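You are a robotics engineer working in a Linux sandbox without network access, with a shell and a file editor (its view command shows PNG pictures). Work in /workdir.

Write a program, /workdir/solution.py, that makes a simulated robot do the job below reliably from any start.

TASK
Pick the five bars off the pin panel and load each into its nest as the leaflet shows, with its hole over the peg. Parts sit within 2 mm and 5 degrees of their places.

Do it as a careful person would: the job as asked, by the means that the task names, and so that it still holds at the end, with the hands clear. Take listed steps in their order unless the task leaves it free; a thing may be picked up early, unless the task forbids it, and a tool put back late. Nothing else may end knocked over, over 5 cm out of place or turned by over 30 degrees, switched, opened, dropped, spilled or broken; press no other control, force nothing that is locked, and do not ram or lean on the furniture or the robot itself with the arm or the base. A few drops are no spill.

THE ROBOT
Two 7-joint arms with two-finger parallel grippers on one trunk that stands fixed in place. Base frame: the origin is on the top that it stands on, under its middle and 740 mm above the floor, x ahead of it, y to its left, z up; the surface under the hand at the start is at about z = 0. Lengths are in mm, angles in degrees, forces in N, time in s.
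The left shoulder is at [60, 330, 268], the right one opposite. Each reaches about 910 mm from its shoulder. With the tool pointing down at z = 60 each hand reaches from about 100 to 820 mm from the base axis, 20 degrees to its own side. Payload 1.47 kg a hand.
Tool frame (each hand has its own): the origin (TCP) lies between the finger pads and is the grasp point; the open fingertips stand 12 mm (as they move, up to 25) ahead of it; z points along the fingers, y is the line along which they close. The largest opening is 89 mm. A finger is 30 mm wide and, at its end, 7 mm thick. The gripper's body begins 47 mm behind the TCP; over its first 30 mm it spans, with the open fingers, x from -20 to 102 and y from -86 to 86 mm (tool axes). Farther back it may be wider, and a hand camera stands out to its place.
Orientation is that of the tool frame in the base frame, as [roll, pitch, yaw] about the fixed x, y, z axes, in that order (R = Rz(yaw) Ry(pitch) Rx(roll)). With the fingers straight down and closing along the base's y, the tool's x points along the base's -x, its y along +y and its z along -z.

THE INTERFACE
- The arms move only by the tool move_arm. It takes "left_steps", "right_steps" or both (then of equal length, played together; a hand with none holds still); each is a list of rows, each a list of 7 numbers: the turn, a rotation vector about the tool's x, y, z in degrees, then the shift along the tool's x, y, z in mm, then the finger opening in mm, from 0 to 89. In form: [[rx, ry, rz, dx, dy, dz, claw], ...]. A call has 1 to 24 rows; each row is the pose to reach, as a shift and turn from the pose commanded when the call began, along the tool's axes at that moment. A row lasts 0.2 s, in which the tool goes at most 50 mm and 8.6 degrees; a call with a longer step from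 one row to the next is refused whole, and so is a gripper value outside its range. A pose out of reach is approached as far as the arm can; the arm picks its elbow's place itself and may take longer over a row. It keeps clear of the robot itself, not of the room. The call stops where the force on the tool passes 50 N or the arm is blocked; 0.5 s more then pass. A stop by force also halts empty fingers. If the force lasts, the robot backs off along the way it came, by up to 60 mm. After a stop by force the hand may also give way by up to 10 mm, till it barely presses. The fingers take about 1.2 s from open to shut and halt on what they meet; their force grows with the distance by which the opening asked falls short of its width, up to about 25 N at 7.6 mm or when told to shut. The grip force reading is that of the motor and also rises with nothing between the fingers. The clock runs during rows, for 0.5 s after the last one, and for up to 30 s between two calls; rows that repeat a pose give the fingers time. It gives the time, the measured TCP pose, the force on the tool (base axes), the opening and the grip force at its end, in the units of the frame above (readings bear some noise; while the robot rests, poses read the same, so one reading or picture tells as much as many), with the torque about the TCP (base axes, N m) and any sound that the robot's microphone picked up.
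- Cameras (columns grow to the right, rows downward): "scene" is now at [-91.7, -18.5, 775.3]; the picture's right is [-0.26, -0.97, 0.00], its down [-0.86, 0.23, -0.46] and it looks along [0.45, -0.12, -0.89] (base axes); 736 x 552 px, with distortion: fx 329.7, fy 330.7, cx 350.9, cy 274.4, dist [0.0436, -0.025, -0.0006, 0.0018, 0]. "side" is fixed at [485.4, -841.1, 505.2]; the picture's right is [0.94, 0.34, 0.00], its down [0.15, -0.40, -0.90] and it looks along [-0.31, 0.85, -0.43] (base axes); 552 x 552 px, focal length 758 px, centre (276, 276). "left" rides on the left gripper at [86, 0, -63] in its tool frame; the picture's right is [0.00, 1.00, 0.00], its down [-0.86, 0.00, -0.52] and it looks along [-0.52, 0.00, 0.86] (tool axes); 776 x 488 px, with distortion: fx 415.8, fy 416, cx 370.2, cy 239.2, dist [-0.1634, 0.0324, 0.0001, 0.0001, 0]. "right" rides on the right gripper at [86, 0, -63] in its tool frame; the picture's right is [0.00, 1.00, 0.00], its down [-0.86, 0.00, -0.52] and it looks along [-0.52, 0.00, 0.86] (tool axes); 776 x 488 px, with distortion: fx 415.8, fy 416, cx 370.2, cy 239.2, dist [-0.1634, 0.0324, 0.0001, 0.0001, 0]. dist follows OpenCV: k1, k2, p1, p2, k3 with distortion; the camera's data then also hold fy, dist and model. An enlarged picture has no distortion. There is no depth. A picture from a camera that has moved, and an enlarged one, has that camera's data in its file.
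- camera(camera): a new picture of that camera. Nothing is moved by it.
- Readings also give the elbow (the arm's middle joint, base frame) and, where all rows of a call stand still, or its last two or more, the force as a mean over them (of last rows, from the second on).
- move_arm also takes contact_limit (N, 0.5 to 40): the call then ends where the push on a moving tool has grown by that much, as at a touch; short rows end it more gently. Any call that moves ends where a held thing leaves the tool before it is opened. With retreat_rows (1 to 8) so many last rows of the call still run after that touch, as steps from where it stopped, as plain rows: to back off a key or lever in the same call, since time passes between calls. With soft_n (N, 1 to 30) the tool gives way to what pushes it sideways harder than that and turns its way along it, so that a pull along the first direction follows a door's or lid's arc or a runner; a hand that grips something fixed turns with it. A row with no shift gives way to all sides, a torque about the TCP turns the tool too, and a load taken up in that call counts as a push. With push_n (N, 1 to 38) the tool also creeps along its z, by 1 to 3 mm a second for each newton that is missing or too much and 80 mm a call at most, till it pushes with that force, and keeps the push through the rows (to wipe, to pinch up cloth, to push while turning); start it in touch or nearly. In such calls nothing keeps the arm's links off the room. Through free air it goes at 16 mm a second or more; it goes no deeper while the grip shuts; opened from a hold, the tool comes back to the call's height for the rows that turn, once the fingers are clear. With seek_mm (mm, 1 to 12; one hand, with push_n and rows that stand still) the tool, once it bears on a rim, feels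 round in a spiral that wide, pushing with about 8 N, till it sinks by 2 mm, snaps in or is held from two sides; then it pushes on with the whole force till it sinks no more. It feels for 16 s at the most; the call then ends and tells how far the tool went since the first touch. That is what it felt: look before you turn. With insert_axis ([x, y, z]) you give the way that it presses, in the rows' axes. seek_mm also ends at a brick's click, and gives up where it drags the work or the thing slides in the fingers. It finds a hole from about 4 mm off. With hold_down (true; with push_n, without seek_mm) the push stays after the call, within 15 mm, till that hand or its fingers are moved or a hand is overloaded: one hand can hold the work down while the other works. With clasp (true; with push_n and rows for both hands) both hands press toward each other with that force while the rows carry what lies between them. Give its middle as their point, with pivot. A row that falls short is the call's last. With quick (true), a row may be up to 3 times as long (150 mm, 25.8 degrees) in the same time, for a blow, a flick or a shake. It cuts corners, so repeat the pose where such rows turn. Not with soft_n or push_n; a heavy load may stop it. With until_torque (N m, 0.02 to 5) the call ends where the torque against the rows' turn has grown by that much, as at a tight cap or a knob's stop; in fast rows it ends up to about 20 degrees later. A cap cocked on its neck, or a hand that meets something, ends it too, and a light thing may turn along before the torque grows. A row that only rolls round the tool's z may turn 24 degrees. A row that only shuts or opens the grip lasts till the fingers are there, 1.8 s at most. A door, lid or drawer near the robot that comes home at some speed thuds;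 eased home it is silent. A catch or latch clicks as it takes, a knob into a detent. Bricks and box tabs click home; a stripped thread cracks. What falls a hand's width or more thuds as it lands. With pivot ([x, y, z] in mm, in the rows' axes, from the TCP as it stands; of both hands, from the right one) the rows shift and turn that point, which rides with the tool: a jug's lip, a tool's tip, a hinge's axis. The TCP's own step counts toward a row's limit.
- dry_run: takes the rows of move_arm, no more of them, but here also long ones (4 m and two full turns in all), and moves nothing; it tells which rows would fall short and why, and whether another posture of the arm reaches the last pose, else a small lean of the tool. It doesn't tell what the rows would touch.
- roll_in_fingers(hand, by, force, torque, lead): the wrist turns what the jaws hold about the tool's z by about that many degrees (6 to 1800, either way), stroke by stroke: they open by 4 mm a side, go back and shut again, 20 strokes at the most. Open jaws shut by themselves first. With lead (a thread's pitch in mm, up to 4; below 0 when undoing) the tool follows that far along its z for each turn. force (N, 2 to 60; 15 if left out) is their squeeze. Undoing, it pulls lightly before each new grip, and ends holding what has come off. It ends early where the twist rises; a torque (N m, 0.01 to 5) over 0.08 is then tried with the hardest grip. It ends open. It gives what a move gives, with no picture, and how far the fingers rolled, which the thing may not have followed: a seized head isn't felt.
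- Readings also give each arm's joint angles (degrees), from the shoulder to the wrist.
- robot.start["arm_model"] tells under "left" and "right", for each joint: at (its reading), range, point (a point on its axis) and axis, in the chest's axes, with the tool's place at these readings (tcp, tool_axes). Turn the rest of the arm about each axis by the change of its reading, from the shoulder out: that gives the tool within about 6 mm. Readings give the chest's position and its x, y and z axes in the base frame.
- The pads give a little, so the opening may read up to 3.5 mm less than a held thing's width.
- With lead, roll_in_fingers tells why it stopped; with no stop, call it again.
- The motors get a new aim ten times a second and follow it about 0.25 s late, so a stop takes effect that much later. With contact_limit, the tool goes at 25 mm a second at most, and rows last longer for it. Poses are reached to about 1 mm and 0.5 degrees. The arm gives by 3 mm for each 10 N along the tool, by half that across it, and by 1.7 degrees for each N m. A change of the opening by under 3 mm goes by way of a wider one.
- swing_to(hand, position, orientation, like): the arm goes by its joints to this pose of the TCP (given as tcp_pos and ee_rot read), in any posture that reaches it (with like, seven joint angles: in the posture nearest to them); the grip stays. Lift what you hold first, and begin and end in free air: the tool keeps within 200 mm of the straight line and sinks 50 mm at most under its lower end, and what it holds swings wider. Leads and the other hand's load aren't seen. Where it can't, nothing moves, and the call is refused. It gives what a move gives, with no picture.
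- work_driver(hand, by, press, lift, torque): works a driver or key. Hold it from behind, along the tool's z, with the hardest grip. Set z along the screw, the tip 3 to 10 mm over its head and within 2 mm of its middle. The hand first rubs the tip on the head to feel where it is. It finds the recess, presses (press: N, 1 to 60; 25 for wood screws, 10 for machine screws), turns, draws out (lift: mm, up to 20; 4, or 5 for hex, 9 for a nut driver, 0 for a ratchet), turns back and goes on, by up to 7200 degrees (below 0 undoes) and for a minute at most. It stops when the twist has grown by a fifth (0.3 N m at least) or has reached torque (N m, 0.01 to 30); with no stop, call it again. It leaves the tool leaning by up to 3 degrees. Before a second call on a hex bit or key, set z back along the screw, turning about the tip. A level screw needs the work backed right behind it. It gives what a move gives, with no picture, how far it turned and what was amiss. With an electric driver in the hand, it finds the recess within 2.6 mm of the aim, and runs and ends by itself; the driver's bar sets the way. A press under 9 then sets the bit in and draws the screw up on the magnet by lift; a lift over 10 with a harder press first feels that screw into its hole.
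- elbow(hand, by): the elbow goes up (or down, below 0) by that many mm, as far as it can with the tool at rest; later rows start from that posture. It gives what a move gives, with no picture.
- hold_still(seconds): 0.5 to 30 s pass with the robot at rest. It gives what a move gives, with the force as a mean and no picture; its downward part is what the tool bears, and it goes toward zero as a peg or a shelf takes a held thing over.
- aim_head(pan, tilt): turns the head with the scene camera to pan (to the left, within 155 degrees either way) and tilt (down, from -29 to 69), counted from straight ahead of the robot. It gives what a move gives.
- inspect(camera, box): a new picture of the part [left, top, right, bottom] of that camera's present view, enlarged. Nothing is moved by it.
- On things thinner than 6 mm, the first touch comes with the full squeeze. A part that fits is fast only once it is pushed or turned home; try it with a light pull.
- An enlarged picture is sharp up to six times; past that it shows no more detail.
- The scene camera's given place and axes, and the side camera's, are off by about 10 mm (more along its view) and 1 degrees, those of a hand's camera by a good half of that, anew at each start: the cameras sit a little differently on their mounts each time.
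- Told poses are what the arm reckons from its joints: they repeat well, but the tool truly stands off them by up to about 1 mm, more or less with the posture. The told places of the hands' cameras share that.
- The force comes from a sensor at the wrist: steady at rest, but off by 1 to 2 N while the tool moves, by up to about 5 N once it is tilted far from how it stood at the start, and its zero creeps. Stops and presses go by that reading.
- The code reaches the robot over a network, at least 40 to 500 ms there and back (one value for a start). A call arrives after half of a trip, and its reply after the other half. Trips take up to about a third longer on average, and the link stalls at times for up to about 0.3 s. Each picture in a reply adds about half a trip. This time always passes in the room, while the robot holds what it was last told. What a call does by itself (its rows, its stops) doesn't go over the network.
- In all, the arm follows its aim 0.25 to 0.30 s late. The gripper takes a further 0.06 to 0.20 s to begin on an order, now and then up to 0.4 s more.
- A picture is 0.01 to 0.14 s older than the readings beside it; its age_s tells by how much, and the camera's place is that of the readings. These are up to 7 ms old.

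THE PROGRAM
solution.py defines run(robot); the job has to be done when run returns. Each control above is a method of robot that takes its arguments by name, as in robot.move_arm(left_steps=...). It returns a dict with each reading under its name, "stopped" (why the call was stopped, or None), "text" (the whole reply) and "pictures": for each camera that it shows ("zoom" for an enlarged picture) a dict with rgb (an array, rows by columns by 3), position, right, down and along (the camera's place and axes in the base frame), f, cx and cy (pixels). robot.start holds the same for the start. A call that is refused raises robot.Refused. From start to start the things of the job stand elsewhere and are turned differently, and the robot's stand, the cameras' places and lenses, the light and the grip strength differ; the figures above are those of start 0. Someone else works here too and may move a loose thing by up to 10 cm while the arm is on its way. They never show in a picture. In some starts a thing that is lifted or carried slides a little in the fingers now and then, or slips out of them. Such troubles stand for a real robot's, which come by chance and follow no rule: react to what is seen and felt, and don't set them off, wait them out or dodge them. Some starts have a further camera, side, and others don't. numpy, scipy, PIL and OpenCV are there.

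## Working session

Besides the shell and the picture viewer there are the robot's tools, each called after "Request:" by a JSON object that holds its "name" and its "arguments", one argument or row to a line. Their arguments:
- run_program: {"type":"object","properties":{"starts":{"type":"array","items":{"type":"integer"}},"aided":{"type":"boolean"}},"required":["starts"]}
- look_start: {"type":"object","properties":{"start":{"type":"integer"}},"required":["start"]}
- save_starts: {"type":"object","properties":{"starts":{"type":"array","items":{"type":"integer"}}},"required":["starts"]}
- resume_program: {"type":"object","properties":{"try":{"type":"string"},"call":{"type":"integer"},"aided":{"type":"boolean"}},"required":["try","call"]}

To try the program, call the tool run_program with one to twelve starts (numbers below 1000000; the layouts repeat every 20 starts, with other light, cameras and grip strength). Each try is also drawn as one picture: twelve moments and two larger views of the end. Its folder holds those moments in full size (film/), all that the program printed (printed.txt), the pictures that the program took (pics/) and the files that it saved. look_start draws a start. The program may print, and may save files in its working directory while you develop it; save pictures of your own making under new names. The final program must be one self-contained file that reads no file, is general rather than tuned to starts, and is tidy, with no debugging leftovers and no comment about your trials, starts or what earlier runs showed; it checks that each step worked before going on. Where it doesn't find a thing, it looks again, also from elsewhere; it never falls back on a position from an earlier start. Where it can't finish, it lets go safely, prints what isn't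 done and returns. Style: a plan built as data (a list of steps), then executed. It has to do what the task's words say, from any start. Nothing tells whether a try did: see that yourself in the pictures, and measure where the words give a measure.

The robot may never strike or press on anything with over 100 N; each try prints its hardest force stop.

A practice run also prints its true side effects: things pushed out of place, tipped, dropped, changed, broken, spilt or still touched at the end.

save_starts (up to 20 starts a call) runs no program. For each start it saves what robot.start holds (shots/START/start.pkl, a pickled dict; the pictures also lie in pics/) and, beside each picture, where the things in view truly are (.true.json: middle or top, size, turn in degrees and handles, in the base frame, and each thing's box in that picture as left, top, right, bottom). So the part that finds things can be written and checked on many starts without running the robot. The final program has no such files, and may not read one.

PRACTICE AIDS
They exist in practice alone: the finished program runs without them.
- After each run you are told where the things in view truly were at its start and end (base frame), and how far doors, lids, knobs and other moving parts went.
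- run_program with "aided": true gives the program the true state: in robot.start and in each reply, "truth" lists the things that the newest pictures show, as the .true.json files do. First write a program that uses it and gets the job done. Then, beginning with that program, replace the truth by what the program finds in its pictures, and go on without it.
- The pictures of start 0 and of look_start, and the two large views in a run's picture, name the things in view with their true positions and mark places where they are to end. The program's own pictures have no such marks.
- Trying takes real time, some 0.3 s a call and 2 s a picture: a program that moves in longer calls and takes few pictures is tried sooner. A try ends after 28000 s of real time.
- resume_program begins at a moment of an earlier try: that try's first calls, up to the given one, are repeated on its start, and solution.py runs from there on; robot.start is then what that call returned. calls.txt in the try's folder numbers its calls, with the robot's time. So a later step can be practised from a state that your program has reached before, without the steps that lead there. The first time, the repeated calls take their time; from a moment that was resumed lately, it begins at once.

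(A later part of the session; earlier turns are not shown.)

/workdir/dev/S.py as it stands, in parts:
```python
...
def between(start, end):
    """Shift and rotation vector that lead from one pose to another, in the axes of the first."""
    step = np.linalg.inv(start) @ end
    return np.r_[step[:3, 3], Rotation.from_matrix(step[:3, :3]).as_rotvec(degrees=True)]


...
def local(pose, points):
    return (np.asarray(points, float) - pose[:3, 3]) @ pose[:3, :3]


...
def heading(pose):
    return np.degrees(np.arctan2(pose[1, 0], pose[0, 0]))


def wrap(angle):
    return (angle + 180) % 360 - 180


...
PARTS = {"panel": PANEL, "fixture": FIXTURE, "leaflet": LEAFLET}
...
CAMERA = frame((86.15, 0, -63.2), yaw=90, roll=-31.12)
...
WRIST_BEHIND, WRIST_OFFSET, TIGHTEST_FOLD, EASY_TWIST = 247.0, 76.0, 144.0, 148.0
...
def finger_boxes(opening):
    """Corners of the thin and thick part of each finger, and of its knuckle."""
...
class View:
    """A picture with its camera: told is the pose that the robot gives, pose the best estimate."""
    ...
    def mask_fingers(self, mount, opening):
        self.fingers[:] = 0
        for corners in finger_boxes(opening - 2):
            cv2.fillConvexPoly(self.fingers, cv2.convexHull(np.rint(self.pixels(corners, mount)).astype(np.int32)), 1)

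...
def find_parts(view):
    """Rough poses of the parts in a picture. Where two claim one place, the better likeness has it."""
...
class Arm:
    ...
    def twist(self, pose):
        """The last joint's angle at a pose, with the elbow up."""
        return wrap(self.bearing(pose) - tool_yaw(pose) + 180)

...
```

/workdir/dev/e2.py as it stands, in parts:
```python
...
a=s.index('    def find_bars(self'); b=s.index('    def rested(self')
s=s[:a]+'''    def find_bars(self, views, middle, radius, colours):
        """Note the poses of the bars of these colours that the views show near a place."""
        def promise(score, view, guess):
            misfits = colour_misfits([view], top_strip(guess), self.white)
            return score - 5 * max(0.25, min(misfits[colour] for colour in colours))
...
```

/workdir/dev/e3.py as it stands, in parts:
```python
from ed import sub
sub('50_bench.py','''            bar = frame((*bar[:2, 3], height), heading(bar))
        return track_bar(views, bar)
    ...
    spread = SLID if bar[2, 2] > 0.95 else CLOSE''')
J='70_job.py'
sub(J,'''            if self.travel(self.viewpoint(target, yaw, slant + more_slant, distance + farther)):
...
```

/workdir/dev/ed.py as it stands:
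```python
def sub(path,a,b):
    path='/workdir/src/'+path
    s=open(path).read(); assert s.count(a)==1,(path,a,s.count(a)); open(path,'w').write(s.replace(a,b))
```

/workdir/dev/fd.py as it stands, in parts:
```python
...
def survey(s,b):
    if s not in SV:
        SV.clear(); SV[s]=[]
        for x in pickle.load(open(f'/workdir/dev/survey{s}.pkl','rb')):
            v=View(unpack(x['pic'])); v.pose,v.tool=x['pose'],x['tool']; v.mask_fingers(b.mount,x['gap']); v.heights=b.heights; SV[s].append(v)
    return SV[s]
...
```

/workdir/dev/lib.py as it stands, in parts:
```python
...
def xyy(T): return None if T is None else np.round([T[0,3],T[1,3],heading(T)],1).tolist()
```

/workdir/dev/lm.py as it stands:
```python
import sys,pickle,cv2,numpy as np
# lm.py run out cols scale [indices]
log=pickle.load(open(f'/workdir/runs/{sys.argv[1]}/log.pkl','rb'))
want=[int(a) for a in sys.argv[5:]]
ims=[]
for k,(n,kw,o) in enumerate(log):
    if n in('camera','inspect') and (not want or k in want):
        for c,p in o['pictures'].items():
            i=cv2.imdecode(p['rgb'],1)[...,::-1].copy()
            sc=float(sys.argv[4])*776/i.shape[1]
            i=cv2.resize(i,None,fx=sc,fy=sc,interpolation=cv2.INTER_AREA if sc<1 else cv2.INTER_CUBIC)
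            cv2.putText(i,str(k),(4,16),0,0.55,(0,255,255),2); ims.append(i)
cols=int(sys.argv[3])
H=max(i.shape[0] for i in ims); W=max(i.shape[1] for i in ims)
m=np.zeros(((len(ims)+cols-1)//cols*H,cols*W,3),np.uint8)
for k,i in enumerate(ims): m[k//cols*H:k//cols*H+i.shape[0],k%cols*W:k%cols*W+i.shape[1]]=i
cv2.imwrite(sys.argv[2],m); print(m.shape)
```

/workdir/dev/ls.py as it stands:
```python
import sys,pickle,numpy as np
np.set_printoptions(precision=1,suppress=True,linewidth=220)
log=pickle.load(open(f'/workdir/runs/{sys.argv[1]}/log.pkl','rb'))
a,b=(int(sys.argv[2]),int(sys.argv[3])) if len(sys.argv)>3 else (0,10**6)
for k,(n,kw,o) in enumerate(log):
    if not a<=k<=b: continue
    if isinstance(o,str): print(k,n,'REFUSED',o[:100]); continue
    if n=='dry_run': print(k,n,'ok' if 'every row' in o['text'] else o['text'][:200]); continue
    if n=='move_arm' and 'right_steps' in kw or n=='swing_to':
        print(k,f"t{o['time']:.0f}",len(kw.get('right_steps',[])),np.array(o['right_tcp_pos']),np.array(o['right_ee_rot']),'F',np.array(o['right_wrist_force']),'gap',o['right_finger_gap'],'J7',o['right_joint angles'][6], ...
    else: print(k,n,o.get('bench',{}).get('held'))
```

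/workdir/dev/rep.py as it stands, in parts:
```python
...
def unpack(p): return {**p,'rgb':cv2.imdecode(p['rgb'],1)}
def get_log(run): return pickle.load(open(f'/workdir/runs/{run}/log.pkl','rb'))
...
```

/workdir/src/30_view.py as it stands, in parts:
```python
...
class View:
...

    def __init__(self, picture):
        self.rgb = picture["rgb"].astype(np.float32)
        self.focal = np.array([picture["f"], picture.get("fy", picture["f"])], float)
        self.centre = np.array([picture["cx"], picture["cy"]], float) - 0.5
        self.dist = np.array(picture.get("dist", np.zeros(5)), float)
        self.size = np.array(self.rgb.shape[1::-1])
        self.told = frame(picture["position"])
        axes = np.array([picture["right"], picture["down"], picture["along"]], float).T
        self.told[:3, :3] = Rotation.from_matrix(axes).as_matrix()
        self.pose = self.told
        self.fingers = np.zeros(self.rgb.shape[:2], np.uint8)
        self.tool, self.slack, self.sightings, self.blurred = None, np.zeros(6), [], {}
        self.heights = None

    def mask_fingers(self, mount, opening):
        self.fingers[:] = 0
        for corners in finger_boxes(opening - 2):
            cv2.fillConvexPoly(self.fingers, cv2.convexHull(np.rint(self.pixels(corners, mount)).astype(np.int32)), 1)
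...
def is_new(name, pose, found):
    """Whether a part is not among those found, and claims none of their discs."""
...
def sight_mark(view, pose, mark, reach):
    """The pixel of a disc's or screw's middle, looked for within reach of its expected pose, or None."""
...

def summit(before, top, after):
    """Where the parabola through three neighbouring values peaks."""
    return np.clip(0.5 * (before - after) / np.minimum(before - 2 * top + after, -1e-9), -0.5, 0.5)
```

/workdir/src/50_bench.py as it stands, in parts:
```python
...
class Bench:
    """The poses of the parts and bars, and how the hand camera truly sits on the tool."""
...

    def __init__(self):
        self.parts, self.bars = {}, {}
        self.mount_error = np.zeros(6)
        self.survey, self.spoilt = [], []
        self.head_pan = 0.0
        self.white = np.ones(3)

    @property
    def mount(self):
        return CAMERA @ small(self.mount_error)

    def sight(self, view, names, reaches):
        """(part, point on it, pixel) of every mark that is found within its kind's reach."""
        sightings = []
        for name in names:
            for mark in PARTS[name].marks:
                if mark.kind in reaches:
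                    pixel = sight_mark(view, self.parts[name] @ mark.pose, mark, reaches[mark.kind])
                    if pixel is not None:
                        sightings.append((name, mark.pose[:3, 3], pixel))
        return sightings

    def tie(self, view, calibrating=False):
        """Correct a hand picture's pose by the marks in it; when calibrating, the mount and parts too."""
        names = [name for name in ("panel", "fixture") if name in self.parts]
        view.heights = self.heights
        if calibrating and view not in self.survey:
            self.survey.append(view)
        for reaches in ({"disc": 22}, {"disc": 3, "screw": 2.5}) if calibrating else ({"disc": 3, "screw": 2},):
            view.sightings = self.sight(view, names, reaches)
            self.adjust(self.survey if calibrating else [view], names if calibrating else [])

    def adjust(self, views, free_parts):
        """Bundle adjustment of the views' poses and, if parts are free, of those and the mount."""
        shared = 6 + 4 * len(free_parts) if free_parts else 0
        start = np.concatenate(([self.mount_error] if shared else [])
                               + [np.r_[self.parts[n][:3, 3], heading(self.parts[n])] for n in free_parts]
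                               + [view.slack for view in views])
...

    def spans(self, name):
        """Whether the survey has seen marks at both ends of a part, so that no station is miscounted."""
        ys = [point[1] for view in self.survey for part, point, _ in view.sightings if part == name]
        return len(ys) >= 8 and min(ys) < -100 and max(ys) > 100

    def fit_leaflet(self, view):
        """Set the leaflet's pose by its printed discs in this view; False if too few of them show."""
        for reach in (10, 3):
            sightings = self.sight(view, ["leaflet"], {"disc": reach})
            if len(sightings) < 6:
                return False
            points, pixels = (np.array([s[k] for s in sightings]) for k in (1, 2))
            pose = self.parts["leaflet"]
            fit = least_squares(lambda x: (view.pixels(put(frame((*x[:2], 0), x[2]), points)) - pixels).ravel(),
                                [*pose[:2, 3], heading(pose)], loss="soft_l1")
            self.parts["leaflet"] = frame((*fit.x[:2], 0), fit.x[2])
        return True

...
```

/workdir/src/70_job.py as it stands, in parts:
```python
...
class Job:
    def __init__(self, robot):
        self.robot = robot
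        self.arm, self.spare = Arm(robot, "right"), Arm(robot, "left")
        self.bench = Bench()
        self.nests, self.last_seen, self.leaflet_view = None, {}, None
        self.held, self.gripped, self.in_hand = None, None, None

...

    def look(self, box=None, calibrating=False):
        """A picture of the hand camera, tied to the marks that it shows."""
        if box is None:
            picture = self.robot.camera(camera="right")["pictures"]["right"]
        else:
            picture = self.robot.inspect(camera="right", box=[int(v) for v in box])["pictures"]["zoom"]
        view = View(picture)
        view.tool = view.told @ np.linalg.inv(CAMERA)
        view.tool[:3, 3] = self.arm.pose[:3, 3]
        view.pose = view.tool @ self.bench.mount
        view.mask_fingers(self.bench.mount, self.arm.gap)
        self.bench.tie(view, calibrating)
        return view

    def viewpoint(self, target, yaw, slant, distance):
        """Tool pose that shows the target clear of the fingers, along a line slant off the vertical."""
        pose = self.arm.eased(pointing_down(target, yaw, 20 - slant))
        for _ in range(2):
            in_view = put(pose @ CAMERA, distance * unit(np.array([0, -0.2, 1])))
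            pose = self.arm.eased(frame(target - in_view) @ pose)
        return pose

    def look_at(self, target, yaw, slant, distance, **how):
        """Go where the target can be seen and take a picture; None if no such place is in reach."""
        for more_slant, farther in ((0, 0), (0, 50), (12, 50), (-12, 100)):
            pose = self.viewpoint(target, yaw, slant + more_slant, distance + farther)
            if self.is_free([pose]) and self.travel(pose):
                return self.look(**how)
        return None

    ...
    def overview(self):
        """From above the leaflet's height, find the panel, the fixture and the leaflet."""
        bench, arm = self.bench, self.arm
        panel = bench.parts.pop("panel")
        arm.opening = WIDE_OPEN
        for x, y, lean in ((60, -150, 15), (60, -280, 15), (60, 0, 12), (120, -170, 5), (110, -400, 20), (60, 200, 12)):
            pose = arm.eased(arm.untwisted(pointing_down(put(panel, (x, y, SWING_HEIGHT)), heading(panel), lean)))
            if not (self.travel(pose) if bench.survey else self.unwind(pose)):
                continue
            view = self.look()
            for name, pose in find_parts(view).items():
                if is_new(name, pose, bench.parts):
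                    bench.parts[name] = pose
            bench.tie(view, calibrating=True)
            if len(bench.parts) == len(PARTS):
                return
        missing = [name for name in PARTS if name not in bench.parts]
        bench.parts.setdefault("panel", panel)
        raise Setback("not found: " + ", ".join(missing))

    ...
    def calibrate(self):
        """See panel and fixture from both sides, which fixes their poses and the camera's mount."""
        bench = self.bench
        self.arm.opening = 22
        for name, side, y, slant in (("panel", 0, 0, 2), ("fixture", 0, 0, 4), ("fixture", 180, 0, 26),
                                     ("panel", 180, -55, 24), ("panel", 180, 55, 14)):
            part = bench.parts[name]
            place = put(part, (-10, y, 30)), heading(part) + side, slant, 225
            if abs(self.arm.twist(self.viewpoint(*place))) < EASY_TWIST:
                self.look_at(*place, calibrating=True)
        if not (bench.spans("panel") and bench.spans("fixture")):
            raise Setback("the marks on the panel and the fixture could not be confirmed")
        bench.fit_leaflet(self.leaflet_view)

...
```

View /workdir/runs/021_start117/film.png

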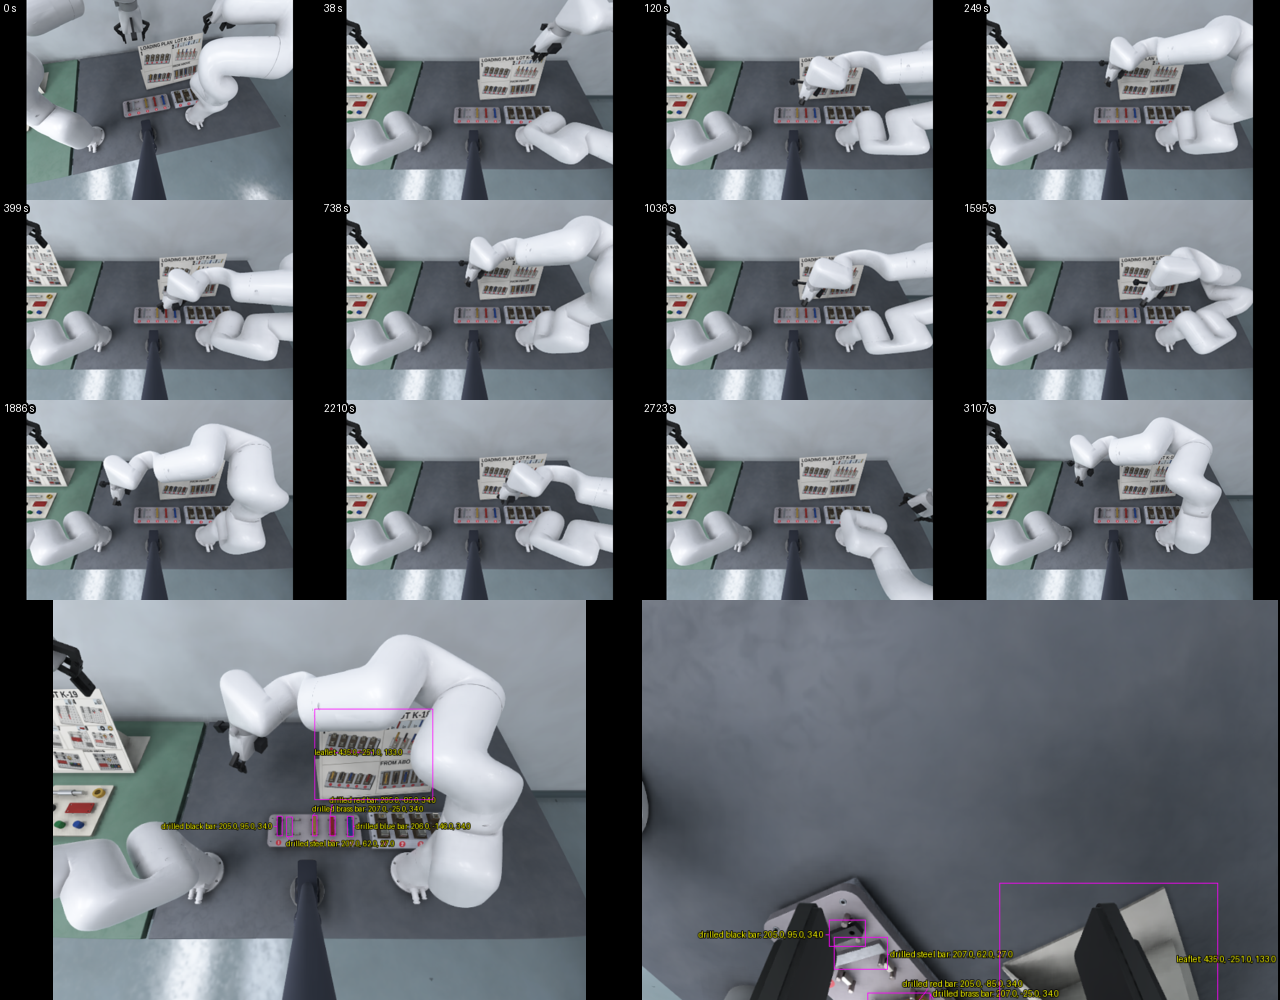

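```bash
cd /workdir/dev; cat lib.py rep.py sv.py; cd ..; python dev/ls.py 021_start117 0 62
```

```text
import glob,types,sys,pickle,json,numpy as np,cv2
src=''.join(open(f).read() for f in sorted(glob.glob('/workdir/src/[0-9]*.py')))
open('/workdir/dev/S.py','w').write(src)
import S
from S import *
np.set_printoptions(precision=2,suppress=True,linewidth=170)
def load(path):
    p=json.load(open(path.replace('.png','.json')))
    p['rgb']=cv2.imread(path)[...,::-1].copy(); return p
def xyy(T): return None if T is None else np.round([T[0,3],T[1,3],heading(T)],1).tolist()
from lib import *
def unpack(p): return {**p,'rgb':cv2.imdecode(p['rgb'],1)}
def get_log(run): return pickle.load(open(f'/workdir/runs/{run}/log.pkl','rb'))
def views(run,only=None,tie=True):
    log=get_log(run); b=Bench(); end=log[-1][2].get('bench')
    if end: b.parts=dict(end['parts']); b.mount_error=end['mount']
    out={}; last=None
    for k,(n,kw,o) in enumerate(log):
        if isinstance(o,str): continue
        if 'right_tcp_pos' in o and n!='dry_run': last=o
        if n in('camera','inspect') and kw['camera']=='right' and (only is None or k in only):
            v=View(unpack(list(o['pictures'].values())[0]))
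            v.tool=v.told@np.linalg.inv(CAMERA); v.tool[:3,3]=last['right_tcp_pos']
            v.pose=v.tool@b.mount; v.mask_fingers(b.mount,last['right_finger_gap']); v.kind=n; v.rec=o; v.gap=last['right_finger_gap']
            if tie and end: b.tie(v)
            out[k]=v
    return b,out,log
def truth(start):
    t={}
    for cam in('scene','right','left','side'):
        try: th=json.load(open(f'/workdir/shots/{start%20}/pics/000_{cam}.true.json'))['things']
        except FileNotFoundError: continue
        for x in th: t[x['name'].replace('drilled ','').replace(' bar','')]=x
    return t
from rep import *
import time,warnings
def survey_of(run):
    log=get_log(run); k1=next((k for k,(n,kw,o) in enumerate(log) if not isinstance(o,str) and o.get('bench',{}).get('bars')),len(log)-1)
    o=log[k1][2]['bench']; b=Bench(); b.parts=dict(o['parts']); b.mount_error=o['mount']; b.head_pan=heading(b.parts['panel']); last=None
    for k,(n,kw,o) in enumerate(log[:k1]):
        if isinstance(o,str): continue
        if 'right_tcp_pos' in o and n!='dry_run': last=o
        if n=='camera' and kw['camera']=='right':
            v=View(unpack(list(o['pictures'].values())[0])); v.tool=v.told@np.linalg.inv(CAMERA); v.tool[:3,3]=last['right_tcp_pos']
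            v.pose=v.tool@b.mount; v.mask_fingers(b.mount,last['right_finger_gap']); b.tie(v); b.survey.append(v)
    return b
if __name__=='__main__':
  for run in sys.argv[1:]:
    try: b=survey_of(run)
    except Exception as e: print(run,'skip',repr(e)); continue
    j=Job.__new__(Job); j.bench=b; j.last_seen={}; t=time.time(); j.find_bars(); t=time.time()-t
    tr=truth(int(run.split('start')[1])); out=[]
    for c in LOOKS:
        if c not in b.bars: out.append(c+' MISS'); continue
        B=b.bars[c]; e=B[:3,3]-tr[c]['centre']; dy=wrap(heading(B)-tr[c]['yaw']-90); tilt=np.degrees(np.arccos(min(1,B[2,2])))
        out.append('ok' if np.abs(e).max()<1.8 and abs(dy)<1.5 and abs(tilt-tr[c]['tilt'])<2.5 else f'{c} BAD {e.round(1)} {dy:.1f} {tilt:.1f}')
    print(run,f'{t:.0f}s',out,flush=True)
0 start None
1 aim_head None
2 move_arm None
3 t6 1 [ 429.1 -453.6  360.1] [-179.9    0.1  179.9] F [0.  0.1 0.1] gap 88.8 J7 146.3  
4 t13 0 [ 266.1 -164.1  359.5] [-179.9  -15.2  179.7] F [0.3 0.1 0.1] gap 88.8 J7 -141.2  
5 camera None
6 dry_run ok
7 t20 23 [ 265.8 -163.8  359.9] [179.9  -9.4  32.5] F [ 0.  -0.1  0. ] gap 88.8 J7 -15.2  
8 elbow None
9 dry_run ok
10 t26 23 [ 266.1 -163.7  360.1] [-179.8   -5.1 -114.9] F [ 0.1  0.  -0.4] gap 88.8 J7 115.9  
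11 elbow None
12 dry_run ok
13 t31 12 [ 376.3 -323.7  359.3] [ 179.7   -4.  -146.7] F [-0.1  0.3 -0.1] gap 88.8 J7 146.7  
14 camera None
15 inspect None
16 dry_run ok
17 t38 23 [ 376.3 -323.2  359.2] [-179.8  -10.2    0.9] F [ 0.1  0.2 -0.2] gap 21.6 J7 16.1  
18 dry_run ok
19 t43 23 [ 376.  -323.6  359.7] [179.8 -16.7 147.7] F [0.2 0.  0. ] gap 21.6 J7 -108.5  
20 dry_run ok
21 t48 19 [262.8 -21.6 168.3] [ 179.9  -17.9 -179.9] F [ 0.1 -0.1 -0.1] gap 21.6 J7 -106.2  
22 camera None
23 dry_run ok
24 t54 23 [263.6 -21.3 168.5] [-179.5    3.7   37.3] F [ 0.3 -0.1 -0.3] gap 21.6 J7 26.4  
25 dry_run ok
26 t58 19 [ 222.8 -373.1  177. ] [-179.     9.5    0. ] F [-0.2  0.1  0. ] gap 21.6 J7 30.4  
27 camera None
28 dry_run ok
29 t62 11 [207.4 -76.  178.6] [-179.8    4.2    0. ] F [ 0.1 -0.1  0.2] gap 21.6 J7 66.3  
30 camera None
31 dry_run ok
32 t64 5 [182.2  33.4 176. ] [-179.9   -6.2   -0.3] F [-0.2 -0.2 -0.3] gap 21.6 J7 81.3  
33 camera None
34 dry_run ok
35 t98 12 [180.5   5.  187.5] [179.9   3.7  62.8] F [0.1 0.1 0.1] gap 88.8 J7 13.1  
36 camera None
37 dry_run ok
38 t100 4 [245.8 -66.8 185.4] [-179.7   -8.    62.9] F [-0.1  0.   0.3] gap 88.8 J7 6.6  
39 camera None
40 dry_run ok
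41 t122 10 [ 206.8 -113.6  140.9] [180.    6.1 103.3] F [ 0.2 -0.1  0.1] gap 88.8 J7 -24.7  
42 camera None
43 dry_run ok
44 t127 15 [ 188.1 -101.3  140.6] [179.8   6.2  13.4] F [ 0.1 -0.2  0.1] gap 88.8 J7 50.6  
45 camera None
46 dry_run ok
47 t159 16 [168.3  76.2 187. ] [180.    4.1  69.1] F [-0.1 -0.3 -0.1] gap 88.8 J7 6.7  
48 camera None
49 dry_run ok
50 t160 4 [240.   11.8 185.4] [-179.7   -8.1   68.7] F [-0.2  0.   0.1] gap 88.8 J7 2.5  
51 camera None
52 dry_run ok
53 t182 5 [174.5 -85.2 187.6] [-180.     3.8   55.5] F [-0.1  0.4  0.2] gap 88.8 J7 19.9  
54 camera None
55 dry_run ok
56 t184 4 [ 228.9 -165.   185.6] [180.   -8.2  55.3] F [-0.4  0.1  0.3] gap 88.8 J7 9.7  
57 camera None
58 dry_run ok
59 t195 11 [ 205.9 -114.   139.6] [179.9   6.2 103.6] F [-0.1  0.1  0.1] gap 88.8 J7 -21.8  
60 camera None
61 dry_run ok
62 t199 15 [ 186.1 -101.2  139.4] [179.6   6.   13.4] F [-0.1  0.1  0.4] gap 88.8 J7 53.4  
```

```bash
cd /workdir/dev; cat > t50.py <<'E'
from rep import *
run=sys.argv[1]
log=get_log(run)
for k,(n,kw,o) in enumerate(log[:36]):
    if n=='camera' or (k and log[k-1][0]=='camera'):
        if not isinstance(o,str) and 'bench' in o:
            b=o['bench']; print(k,n,{a:xyy(p) for a,p in b['parts'].items()},b['mount'])
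E
python t50.py 021_start117; python t50.py 021_start114 | tail -3; cd ..; python dev/lm.py 021_start117 /tmp/a.png 3 0.7 5 14 22 27 30 33
```

```text
5 camera {} [0. 0. 0. 0. 0. 0.]
6 dry_run {'panel': [218.3, -22.0, -0.2], 'leaflet': [350.0, -255.8, 5.0], 'fixture': [220.0, -371.8, -0.2]} [-0.01  0.34 -1.19  0.02 -0.09 -0.03]
14 camera {'panel': [218.3, -22.0, -0.2], 'leaflet': [350.0, -255.8, 5.0], 'fixture': [220.0, -371.8, -0.2]} [-0.01  0.34 -1.19  0.02 -0.09 -0.03]
15 inspect {'panel': [218.3, -22.0, -0.2], 'leaflet': [346.8, -248.0, 4.7], 'fixture': [220.0, -371.8, -0.2]} [-0.01  0.34 -1.19  0.02 -0.09 -0.03]
22 camera {'panel': [218.3, -22.0, -0.2], 'leaflet': [346.8, -248.0, 4.7], 'fixture': [220.0, -371.8, -0.2]} [-0.01  0.34 -1.19  0.02 -0.09 -0.03]
23 dry_run {'panel': [218.1, -21.4, -0.2], 'leaflet': [346.8, -248.0, 4.7], 'fixture': [219.9, -371.3, -0.2]} [ 0.09 -1.18 -2.12 -0.2  -0.11 -0.02]
27 camera {'panel': [218.1, -21.4, -0.2], 'leaflet': [346.8, -248.0, 4.7], 'fixture': [219.9, -371.3, -0.2]} [ 0.09 -1.18 -2.12 -0.2  -0.11 -0.02]
28 dry_run {'panel': [218.1, -21.4, -0.2], 'leaflet': [346.8, -248.0, 4.7], 'fixture': [220.0, -371.3, -0.2]} [ 0.09 -1.14 -2.11 -0.2  -0.11 -0.02]
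30 camera {'panel': [218.1, -21.4, -0.2], 'leaflet': [346.8, -248.0, 4.7], 'fixture': [220.0, -371.3, -0.2]} [ 0.09 -1.14 -2.11 -0.2  -0.11 -0.02]
31 dry_run {'panel': [218.1, -21.4, -0.2], 'leaflet': [346.8, -248.0, 4.7], 'fixture': [220.0, -371.3, -0.2]} [ 0.09 -1.14 -2.11 -0.2  -0.11 -0.02]
33 camera {'panel': [218.1, -21.4, -0.2], 'leaflet': [346.8, -248.0, 4.7], 'fixture': [220.0, -371.3, -0.2]} [ 0.09 -1.14 -2.11 -0.2  -0.11 -0.02]
34 dry_run {'panel': [218.1, -21.4, -0.2], 'leaflet': [346.5, -247.9, 4.7], 'fixture': [220.0, -371.3, -0.2]} [ 0.09 -1.14 -2.11 -0.2  -0.11 -0.02]
27 elbow {'fixture': [217.4, -372.7, 0.1], 'panel': [214.0, -22.7, 0.1], 'leaflet': [437.8, -332.2, 16.9]} [-0.48 -1.65 -6.43  0.32 -0.16  0.03]
33 camera {'fixture': [217.4, -372.7, 0.1], 'panel': [214.0, -22.7, 0.1], 'leaflet': [437.8, -332.2, 16.9]} [-0.48 -1.65 -6.43  0.32 -0.16  0.03]
34 elbow {'fixture': [207.4, -375.0, -0.2], 'panel': [205.5, -25.1, -0.2], 'leaflet': [437.8, -332.2, 16.9]} [-2.9  -9.71 -8.41  0.4  -0.24  0.31]
(684, 1629, 3)
```

View /tmp/a.png

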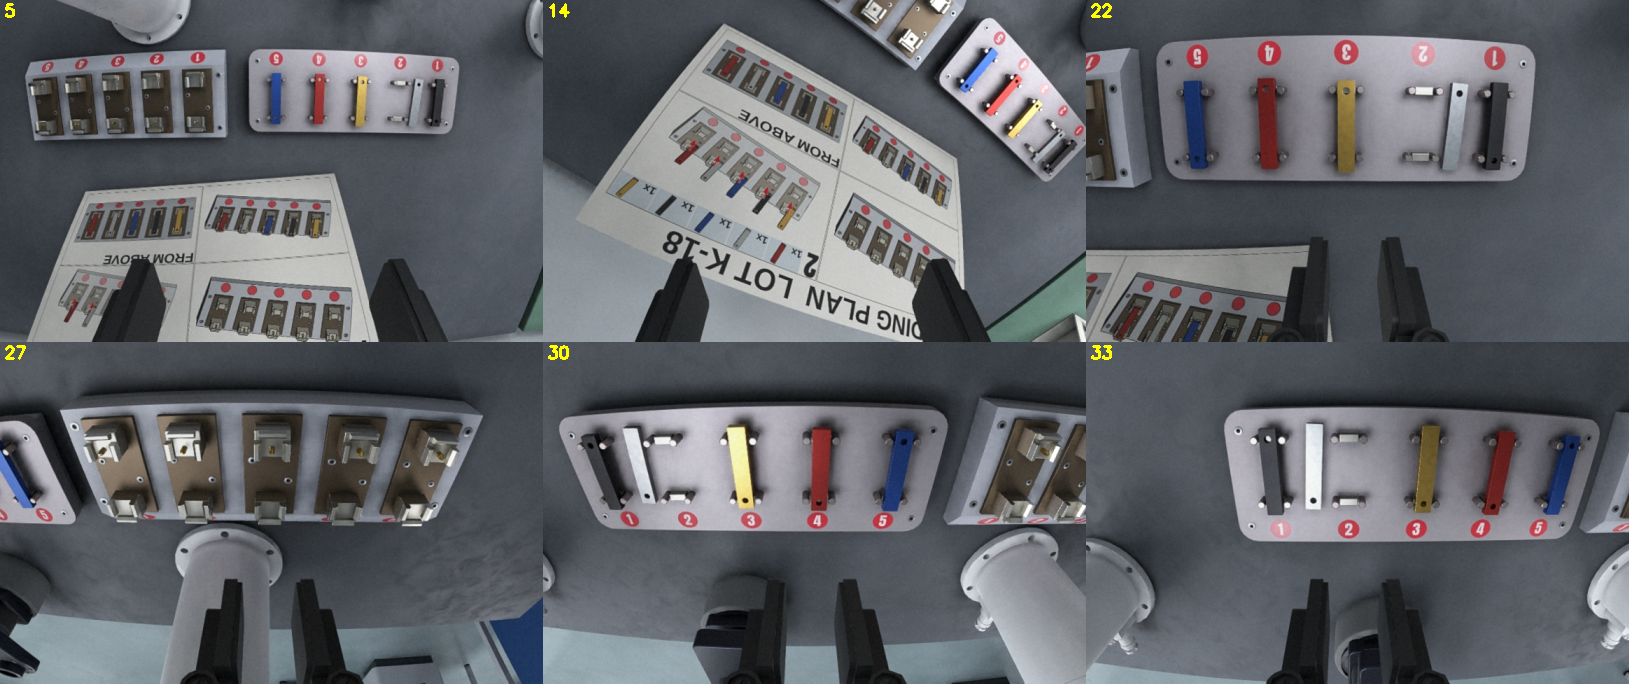

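```bash
cd /workdir/dev; cat > t51.py <<'E'
from rep import *
# how well does find_parts do on calibrating views?
runs=sorted(d.split('/')[-2] for d in glob.glob('/workdir/runs/0[12]*/log.pkl'))
runs=[r for r in runs if r[:3] in('015','020','021')]
for run in runs:
    log=get_log(run); k1=next((k for k,(n,kw,o) in enumerate(log) if not isinstance(o,str) and o.get('bench',{}).get('bars')),len(log)-1)
    o=log[k1][2]['bench']; parts=o['parts']; out=[]; last=None
    for k,(n,kw,o) in enumerate(log[:k1]):
        if isinstance(o,str): continue
        if 'right_tcp_pos' in o and n!='dry_run': last=o
        if n=='camera' and kw['camera']=='right' and last['right_tcp_pos'][2]<300:
            v=View(unpack(list(o['pictures'].values())[0])); v.mask_fingers(CAMERA,last['right_finger_gap'])
            f=find_parts(v)
            out.append({a[0]:np.round(np.r_[local(parts[a],p[:3,3])[:2],wrap(heading(p)-heading(parts[a]))]).astype(int).tolist() for a,p in f.items() if a!='leaflet'})
    print(run,log[k1][2]['bench']['mount'][:3],out)
E
time python t51.py
```

```text
015_start100 [-4.28 -1.83  5.81] [{'p': [-2, 2, 0]}, {}, {'p': [-1, -3, 0]}, {'p': [-1, -7, 0]}]
015_start101 [ 0.4  -0.41  5.16] [{'f': [-2, 0, 0]}, {'f': [-1, 2, 0]}, {'p': [-1, 4, 0]}, {'p': [-1, 0, 0]}]
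015_start102 [-1.71  0.91 -5.76] [{'f': [4, -1, 0], 'p': [-17, -350, 180]}, {'f': [1, 0, 0], 'p': [-24, -353, -174]}, {'p': [1, -1, 0]}, {'p': [1, 2, 0]}]
015_start103 [-3.41 -0.15  7.77] [{'f': [0, 1, -1]}, {'f': [3, 181, -1]}, {'p': [1, 2, 0]}, {'p': [-1, -2, -1]}]
015_start105 [-4.36  2.08  4.07] [{'f': [0, 3, 0], 'p': [127, -147, -175]}, {'f': [2, -4, 0]}, {'p': [2, -3, 0]}, {'p': [2, -5, 0]}]
015_start106 [ 2.88 -2.53  1.4 ] [{'p': [0, -2, 0]}, {}, {'p': [-6, 6, 0]}, {'p': [-6, 4, 1]}]
015_start107 [1.05 2.5  1.91] [{'f': [-6, 0, 0], 'p': [-24, -350, 180]}, {'f': [8, 4, 0]}, {'p': [5, 3, 0]}, {'p': [5, 4, 0]}]
015_start109 [-0.65 -4.2  -8.49] [{'p': [6, 1, 0]}, {'f': [-6, 172, 0]}, {'p': [-6, -2, 0]}, {'p': [-6, 1, 0]}]
015_start110 [-2.86  4.72  0.73] [{'p': [-6, 6, 0]}, {}, {'p': [9, -3, 0]}, {'p': [9, -2, 0]}]
015_start113 [ 1.36 -3.23  2.86] [{'f': [5, -1, 0]}, {'f': [-5, 2, 0]}, {'p': [-5, 4, 0]}, {'p': [-4, 2, 0]}]
020_start100 [-4.17 -1.79  5.86] [{'p': [-3, 2, 0]}, {'p': [-2, -178, 0]}, {'p': [-1, -2, 0]}, {'p': [0, -6, 0]}]
020_start110 [-2.88  4.83  0.76] [{'p': [-6, 6, 0]}, {}, {'p': [9, -3, 0]}, {'p': [9, -2, 0]}]
021_start105 [-4.51  1.96  4.07] [{'f': [0, 3, 0], 'p': [129, -147, -175]}, {'f': [1, -5, 0]}, {'p': [1, -3, 0]}, {'p': [2, -5, 0]}]
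021_start106 [ 2.76 -2.75  1.44] [{'p': [0, -3, 0]}, {}, {'p': [-6, 5, 0]}, {'p': [-6, 4, 1]}]
021_start114 [ -3.   -10.11  -8.44] [{'p': [16, 4, 0]}, {'p': [-16, -181, 0]}, {'p': [-13, -3, 0]}, {'p': [-12, -2, 0]}]
021_start115 [ 1.94  1.18 -3.14] [{'p': [-1, -1, 1]}, {'f': [11, 8, -3]}, {'p': [2, 4, 1]}, {'p': [3, 5, 1]}]
021_start116 [-0.43 -0.63  4.8 ] [{'f': [-1, 0, 0]}, {'f': [1, 3, 0]}, {'p': [1, 6, 0]}, {'p': [1, 2, 0]}]
021_start117 [ 0.09 -1.14 -2.11] [{'p': [-1, 1, 0]}, {'p': [-29, -186, 0]}, {'p': [-29, -8, 0]}, {'p': [-28, -8, 0]}, {'p': [-17, 102, 0]}, {'p': [-16, -17, 0]}]
021_start118 [-2.21 -0.39  7.75] [{'f': [-3, 1, 0]}, {'f': [-2, 1, 1]}, {'p': [-2, 4, 1]}, {'p': [0, -2, 0]}]
021_start119 [-6.49  5.1  -9.25] [{'p': [0, 6, 0]}, {}, {'p': [4, -4, 0]}, {'p': [4, 1, 0]}]
real	0m11.399s
user	0m10.564s
sys	0m0.873s
```

```bash
cd /workdir/dev; cat > e1.py <<'E'
from ed import sub
sub('50_bench.py','''    def sight(self, view, names, reaches):
        """(part, point on it, pixel) of every mark that is found within its kind's reach."""
        sightings = []
        for name in names:
            for mark in PARTS[name].marks:
                if mark.kind in reaches:
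                    pixel = sight_mark(view, self.parts[name] @ mark.pose, mark, reaches[mark.kind])
                    if pixel is not None:
                        sightings.append((name, mark.pose[:3, 3], pixel))
        return sightings

    def tie(self, view, calibrating=False):
        """Correct a hand picture's pose by the marks in it; when calibrating, the mount and parts too."""
        names = [name for name in ("panel", "fixture") if name in self.parts]
        view.heights = self.heights
        if calibrating and view not in self.survey:
            self.survey.append(view)
        for reaches in ({"disc": 22}, {"disc": 3, "screw": 2.5}) if calibrating else ({"disc": 3, "screw": 2},):
            view.sightings = self.sight(view, names, reaches)
            self.adjust(self.survey if calibrating else [view], names if calibrating else [])
''','''    @property
    def fixed_parts(self):
        return {name: pose for name, pose in self.parts.items() if name != "leaflet"}

    def tie(self, view):
        """Correct a hand picture's pose by the marks in it."""
        view.heights = self.heights
        view.sightings = sight_marks(view, self.fixed_parts, disc=3, screw=2)
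        self.adjust([view], [])

    def calibrate(self, view):
        """Add a hand picture to the survey, and fit the mount and the parts' poses to all of its pictures."""
        self.survey.append(view)
        found = find_parts(view)
        seeming = {name: found[name] if name in found and np.linalg.norm(between(pose, found[name])) < 48 else pose
                   for name, pose in self.fixed_parts.items()}
        view.sightings = sight_marks(view, seeming, disc=22)
        self.adjust(self.survey, list(seeming))
        for each in self.survey:
            each.mask_fingers(self.mount)
            each.sightings = sight_marks(each, self.fixed_parts, disc=3, screw=2.5)
        self.adjust(self.survey, list(seeming))
''')
sub('50_bench.py','''    def spans(self, name):
        """Whether the survey has seen marks at both ends of a part, so that no station is miscounted."""
        ys = [point[1] for view in self.survey for part, point, _ in view.sightings if part == name]
        return len(ys) >= 8 and min(ys) < -100 and max(ys) > 100
''','''    def is_calibrated(self):
        """Whether the survey has seen each part from end to end, and from either side one of them."""
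        def spans(name, sides):
            ys = [point[1] for view in self.survey for part, point, _ in view.sightings
                  if part == name and np.sign(view.tool[:3, 0] @ self.parts[name][:3, 0]) in sides]
            return len(ys) >= 7 and min(ys) < -100 and max(ys) > 100

        return (all(spans(name, (-1, 1)) for name in self.fixed_parts)
                and all(any(spans(name, [side]) for name in self.fixed_parts) for side in (-1, 1)))
''')
sub('50_bench.py','''self.sight(view, ["leaflet"], {"disc": reach})''','''sight_marks(view, {"leaflet": self.parts["leaflet"]}, disc=reach)''')
sub('30_view.py','''def summit(before''','''def sight_marks(view, parts, **reaches):
    """(part, point on it, pixel) of every mark that is found within the reach given for its kind."""
    sightings = [(name, mark.pose[:3, 3], sight_mark(view, pose @ mark.pose, mark, reaches[mark.kind]))
                 for name, pose in parts.items() for mark in PARTS[name].marks if mark.kind in reaches]
    return [sighting for sighting in sightings if sighting[2] is not None]


def summit(before''')
sub('30_view.py','''    def __init__(self, picture):
''','''    def __init__(self, picture, opening=None):
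''')
sub('30_view.py','''        self.heights = None

    def mask_fingers(self, mount, opening):
        self.fingers[:] = 0
        for corners in finger_boxes(opening - 2):''','''        self.heights, self.opening = None, opening

    def mask_fingers(self, mount):
        self.fingers[:] = 0
        for corners in finger_boxes(self.opening - 2):''')
sub('70_job.py','''    def look(self, box=None, calibrating=False):''','''    def look(self, box=None):''')
sub('70_job.py','''        view = View(picture)
        view.tool''','''        view = View(picture, self.arm.gap)
        view.tool''')
sub('70_job.py','''        view.mask_fingers(self.bench.mount, self.arm.gap)
        self.bench.tie(view, calibrating)''','''        view.mask_fingers(self.bench.mount)
        self.bench.tie(view)''')
sub('70_job.py','''slant, distance, **how):''','''slant, distance):''')
sub('70_job.py','''self.look(**how)''','''self.look()''')
sub('70_job.py','''            bench.tie(view, calibrating=True)
''','''            bench.calibrate(view)
''')
sub('70_job.py','''            if abs(self.arm.twist(self.viewpoint(*place))) < EASY_TWIST:
                self.look_at(*place, calibrating=True)
        if not (bench.spans("panel") and bench.spans("fixture")):''','''            if abs(self.arm.twist(self.viewpoint(*place))) < EASY_TWIST and (view := self.look_at(*place)):
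                bench.calibrate(view)
        if not bench.is_calibrated():''')
E
python e1.py
sed -i "s/v=View(unpack(list(o\['pictures'\].values())\[0\]))/v=View(unpack(list(o['pictures'].values())[0]),last['right_finger_gap'])/; s/v.mask_fingers(b.mount,last\['right_finger_gap'\])/v.mask_fingers(b.mount)/" rep.py sv.py
grep -ln "mask_fingers" *.py
cat > t52.py <<'E'
from rep import *
import time
runs=sys.argv[1:] or sorted(d.split('/')[-2] for d in glob.glob('/workdir/runs/0[12]*/log.pkl') if d.split('/')[-2][:3] in('015','021'))
for run in runs:
    log=get_log(run); b=Bench(); last=None; t=time.time(); n_low=0
    for k,(n,kw,o) in enumerate(log):
        if isinstance(o,str): continue
        if 'right_tcp_pos' in o and n!='dry_run': last=o
        if n=='camera' and kw['camera']=='right':
            if n_low and last['right_finger_gap']>30 or o['bench']['bars']: break
            v=View(unpack(list(o['pictures'].values())[0]),last['right_finger_gap']); v.tool=v.told@np.linalg.inv(CAMERA); v.tool[:3,3]=last['right_tcp_pos']
            v.pose=v.tool@b.mount; v.mask_fingers(b.mount); b.tie(v)
            if len(b.parts)<3:
                for name,pose in find_parts(v).items():
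                    if is_new(name,pose,b.parts): b.parts[name]=pose
                b.calibrate(v)
            elif last['right_tcp_pos'][2]>300: b.survey.append(v)
            else: b.calibrate(v); n_low+=1
    old=log[-1][2]['bench']
    print(run,b.is_calibrated(),f'{time.time()-t:.0f}s',b.mount_error,old['mount'],xyy(b.parts['panel']),xyy(b.parts['fixture']),[len(v.sightings) for v in b.survey],flush=True)
E
time python t52.py
```

```text
S.py
e1.py
fd.py
hd.py
rep.py
sol_010.py
sv.py
t13.py
t51.py
015_start100 True 2s [-4.31 -1.84  5.8  -0.34  0.11  0.23] [-4.28 -1.83  5.81 -0.34  0.1   0.23] [205.0, 75.4, -0.1] [207.5, -274.6, -0.1] [10, 0, 12, 13, 14, 9]
015_start101 True 3s [ 0.4  -0.4   5.16  0.09  0.17 -0.06] [ 0.4  -0.41  5.16  0.09  0.17 -0.06] [162.4, -155.5, 45.1] [412.1, -400.7, 45.0] [9, 0, 17, 9, 12, 10]
015_start102 True 4s [-1.71  0.91 -5.76  0.23  0.46 -0.22] [-1.71  0.91 -5.76  0.23  0.46 -0.22] [162.6, -155.7, 44.9] [411.8, -401.4, 44.9] [8, 1, 12, 7, 11, 10]
015_start103 True 4s [-3.41 -0.15  7.77  0.31  0.56 -0.5 ] [-3.41 -0.15  7.77  0.31  0.56 -0.49] [162.8, -155.8, 44.9] [412.1, -401.5, 44.9] [10, 0, 18, 11, 11, 10]
015_start105 True 4s [-4.36  2.09  4.08  0.53  0.15  0.26] [-4.36  2.08  4.07  0.53  0.15  0.26] [163.2, -155.7, 44.9] [412.3, -401.4, 44.9] [9, 0, 0, 17, 12, 14, 10]
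015_start106 True 3s [ 2.87 -2.54  1.4   0.15  0.03  0.25] [ 2.88 -2.53  1.4   0.16  0.03  0.25] [205.0, -25.0, -0.1] [207.3, -375.0, -0.1] [10, 0, 11, 13, 13, 9]
015_start107 True 3s [ 0.92  3.09  2.23 -0.7   0.25 -0.25] [ 1.05  2.5   1.91 -0.72  0.17 -0.06] [163.0, -155.2, 44.8] [411.8, -401.4, 44.8] [8, 0, 16, 7, 9, 7]
015_start109 True 3s [-0.65 -4.2  -8.49  0.03 -0.09 -0.14] [-0.65 -4.2  -8.49  0.03 -0.09 -0.14] [205.2, 75.0, -0.0] [208.0, -274.9, -0.0] [10, 0, 11, 11, 12, 10]
015_start110 True 2s [-2.81  4.72  0.76 -0.48 -0.24 -0.08] [-2.86  4.72  0.73 -0.49 -0.24 -0.1 ] [205.9, -25.7, -0.1] [208.5, -375.8, -0.1] [10, 2, 12, 10, 11, 10]
015_start113 True 3s [ 1.36 -3.22  2.86  0.41  0.1  -0.03] [ 1.36 -3.23  2.86  0.41  0.1  -0.03] [198.2, -120.2, 45.0] [447.6, -365.7, 45.0] [8, 1, 13, 6, 11, 10]
021_start105 True 3s [-4.5   1.96  4.07  0.54  0.15  0.24] [-4.51  1.96  4.07  0.54  0.15  0.24] [163.2, -155.8, 44.9] [412.5, -401.4, 44.9] [9, 1, 19, 13, 13, 10]
021_start106 True 3s [ 2.76 -2.75  1.44  0.16  0.05  0.21] [ 2.76 -2.75  1.44  0.16  0.04  0.21] [204.9, -24.9, -0.1] [207.4, -374.8, -0.1] [10, 0, 11, 14, 14, 9]
021_start114 True 3s [ -3.   -10.11  -8.44   0.43  -0.17   0.17] [ -3.   -10.11  -8.44   0.43  -0.17   0.17] [204.8, -25.0, -0.0] [207.6, -374.9, -0.0] [10, 0, 12, 11, 11, 10]
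021_start115 True 3s [ 1.93  1.18 -3.14 -0.26 -0.02  0.72] [ 1.94  1.18 -3.14 -0.26 -0.02  0.72] [205.7, 75.3, -0.1] [208.0, -274.6, -0.1] [9, 0, 10, 7, 10, 9]
021_start116 True 3s [-0.43 -0.67  4.78 -0.18  0.36  0.13] [-0.43 -0.63  4.8  -0.17  0.36  0.12] [162.8, -155.7, 45.0] [412.1, -401.3, 44.9] [8, 0, 16, 10, 11, 10]
021_start117 True 3s [ -3.74 -13.02  -5.29  -0.2   -0.1   -0.08] [ 0.09 -1.14 -2.11 -0.2  -0.11 -0.02] [205.6, -25.3, -0.1] [207.9, -375.4, -0.1] [10, 4, 12, 10, 11, 10]
021_start118 True 3s [-2.2  -0.38  7.75  0.09  0.32  0.51] [-2.21 -0.39  7.75  0.09  0.32  0.51] [162.7, -155.7, 45.0] [412.4, -401.0, 45.0] [10, 0, 16, 7, 10, 10]
021_start119 True 3s [-6.52  5.09 -9.26  0.27  0.4   0.1 ] [-6.49  5.1  -9.25  0.27  0.4   0.1 ] [205.6, 75.1, 0.0] [208.5, -274.9, -0.0] [10, 0, 11, 11, 12, 10]
real	0m57.988s
user	1m10.007s
sys	0m1.108s
```

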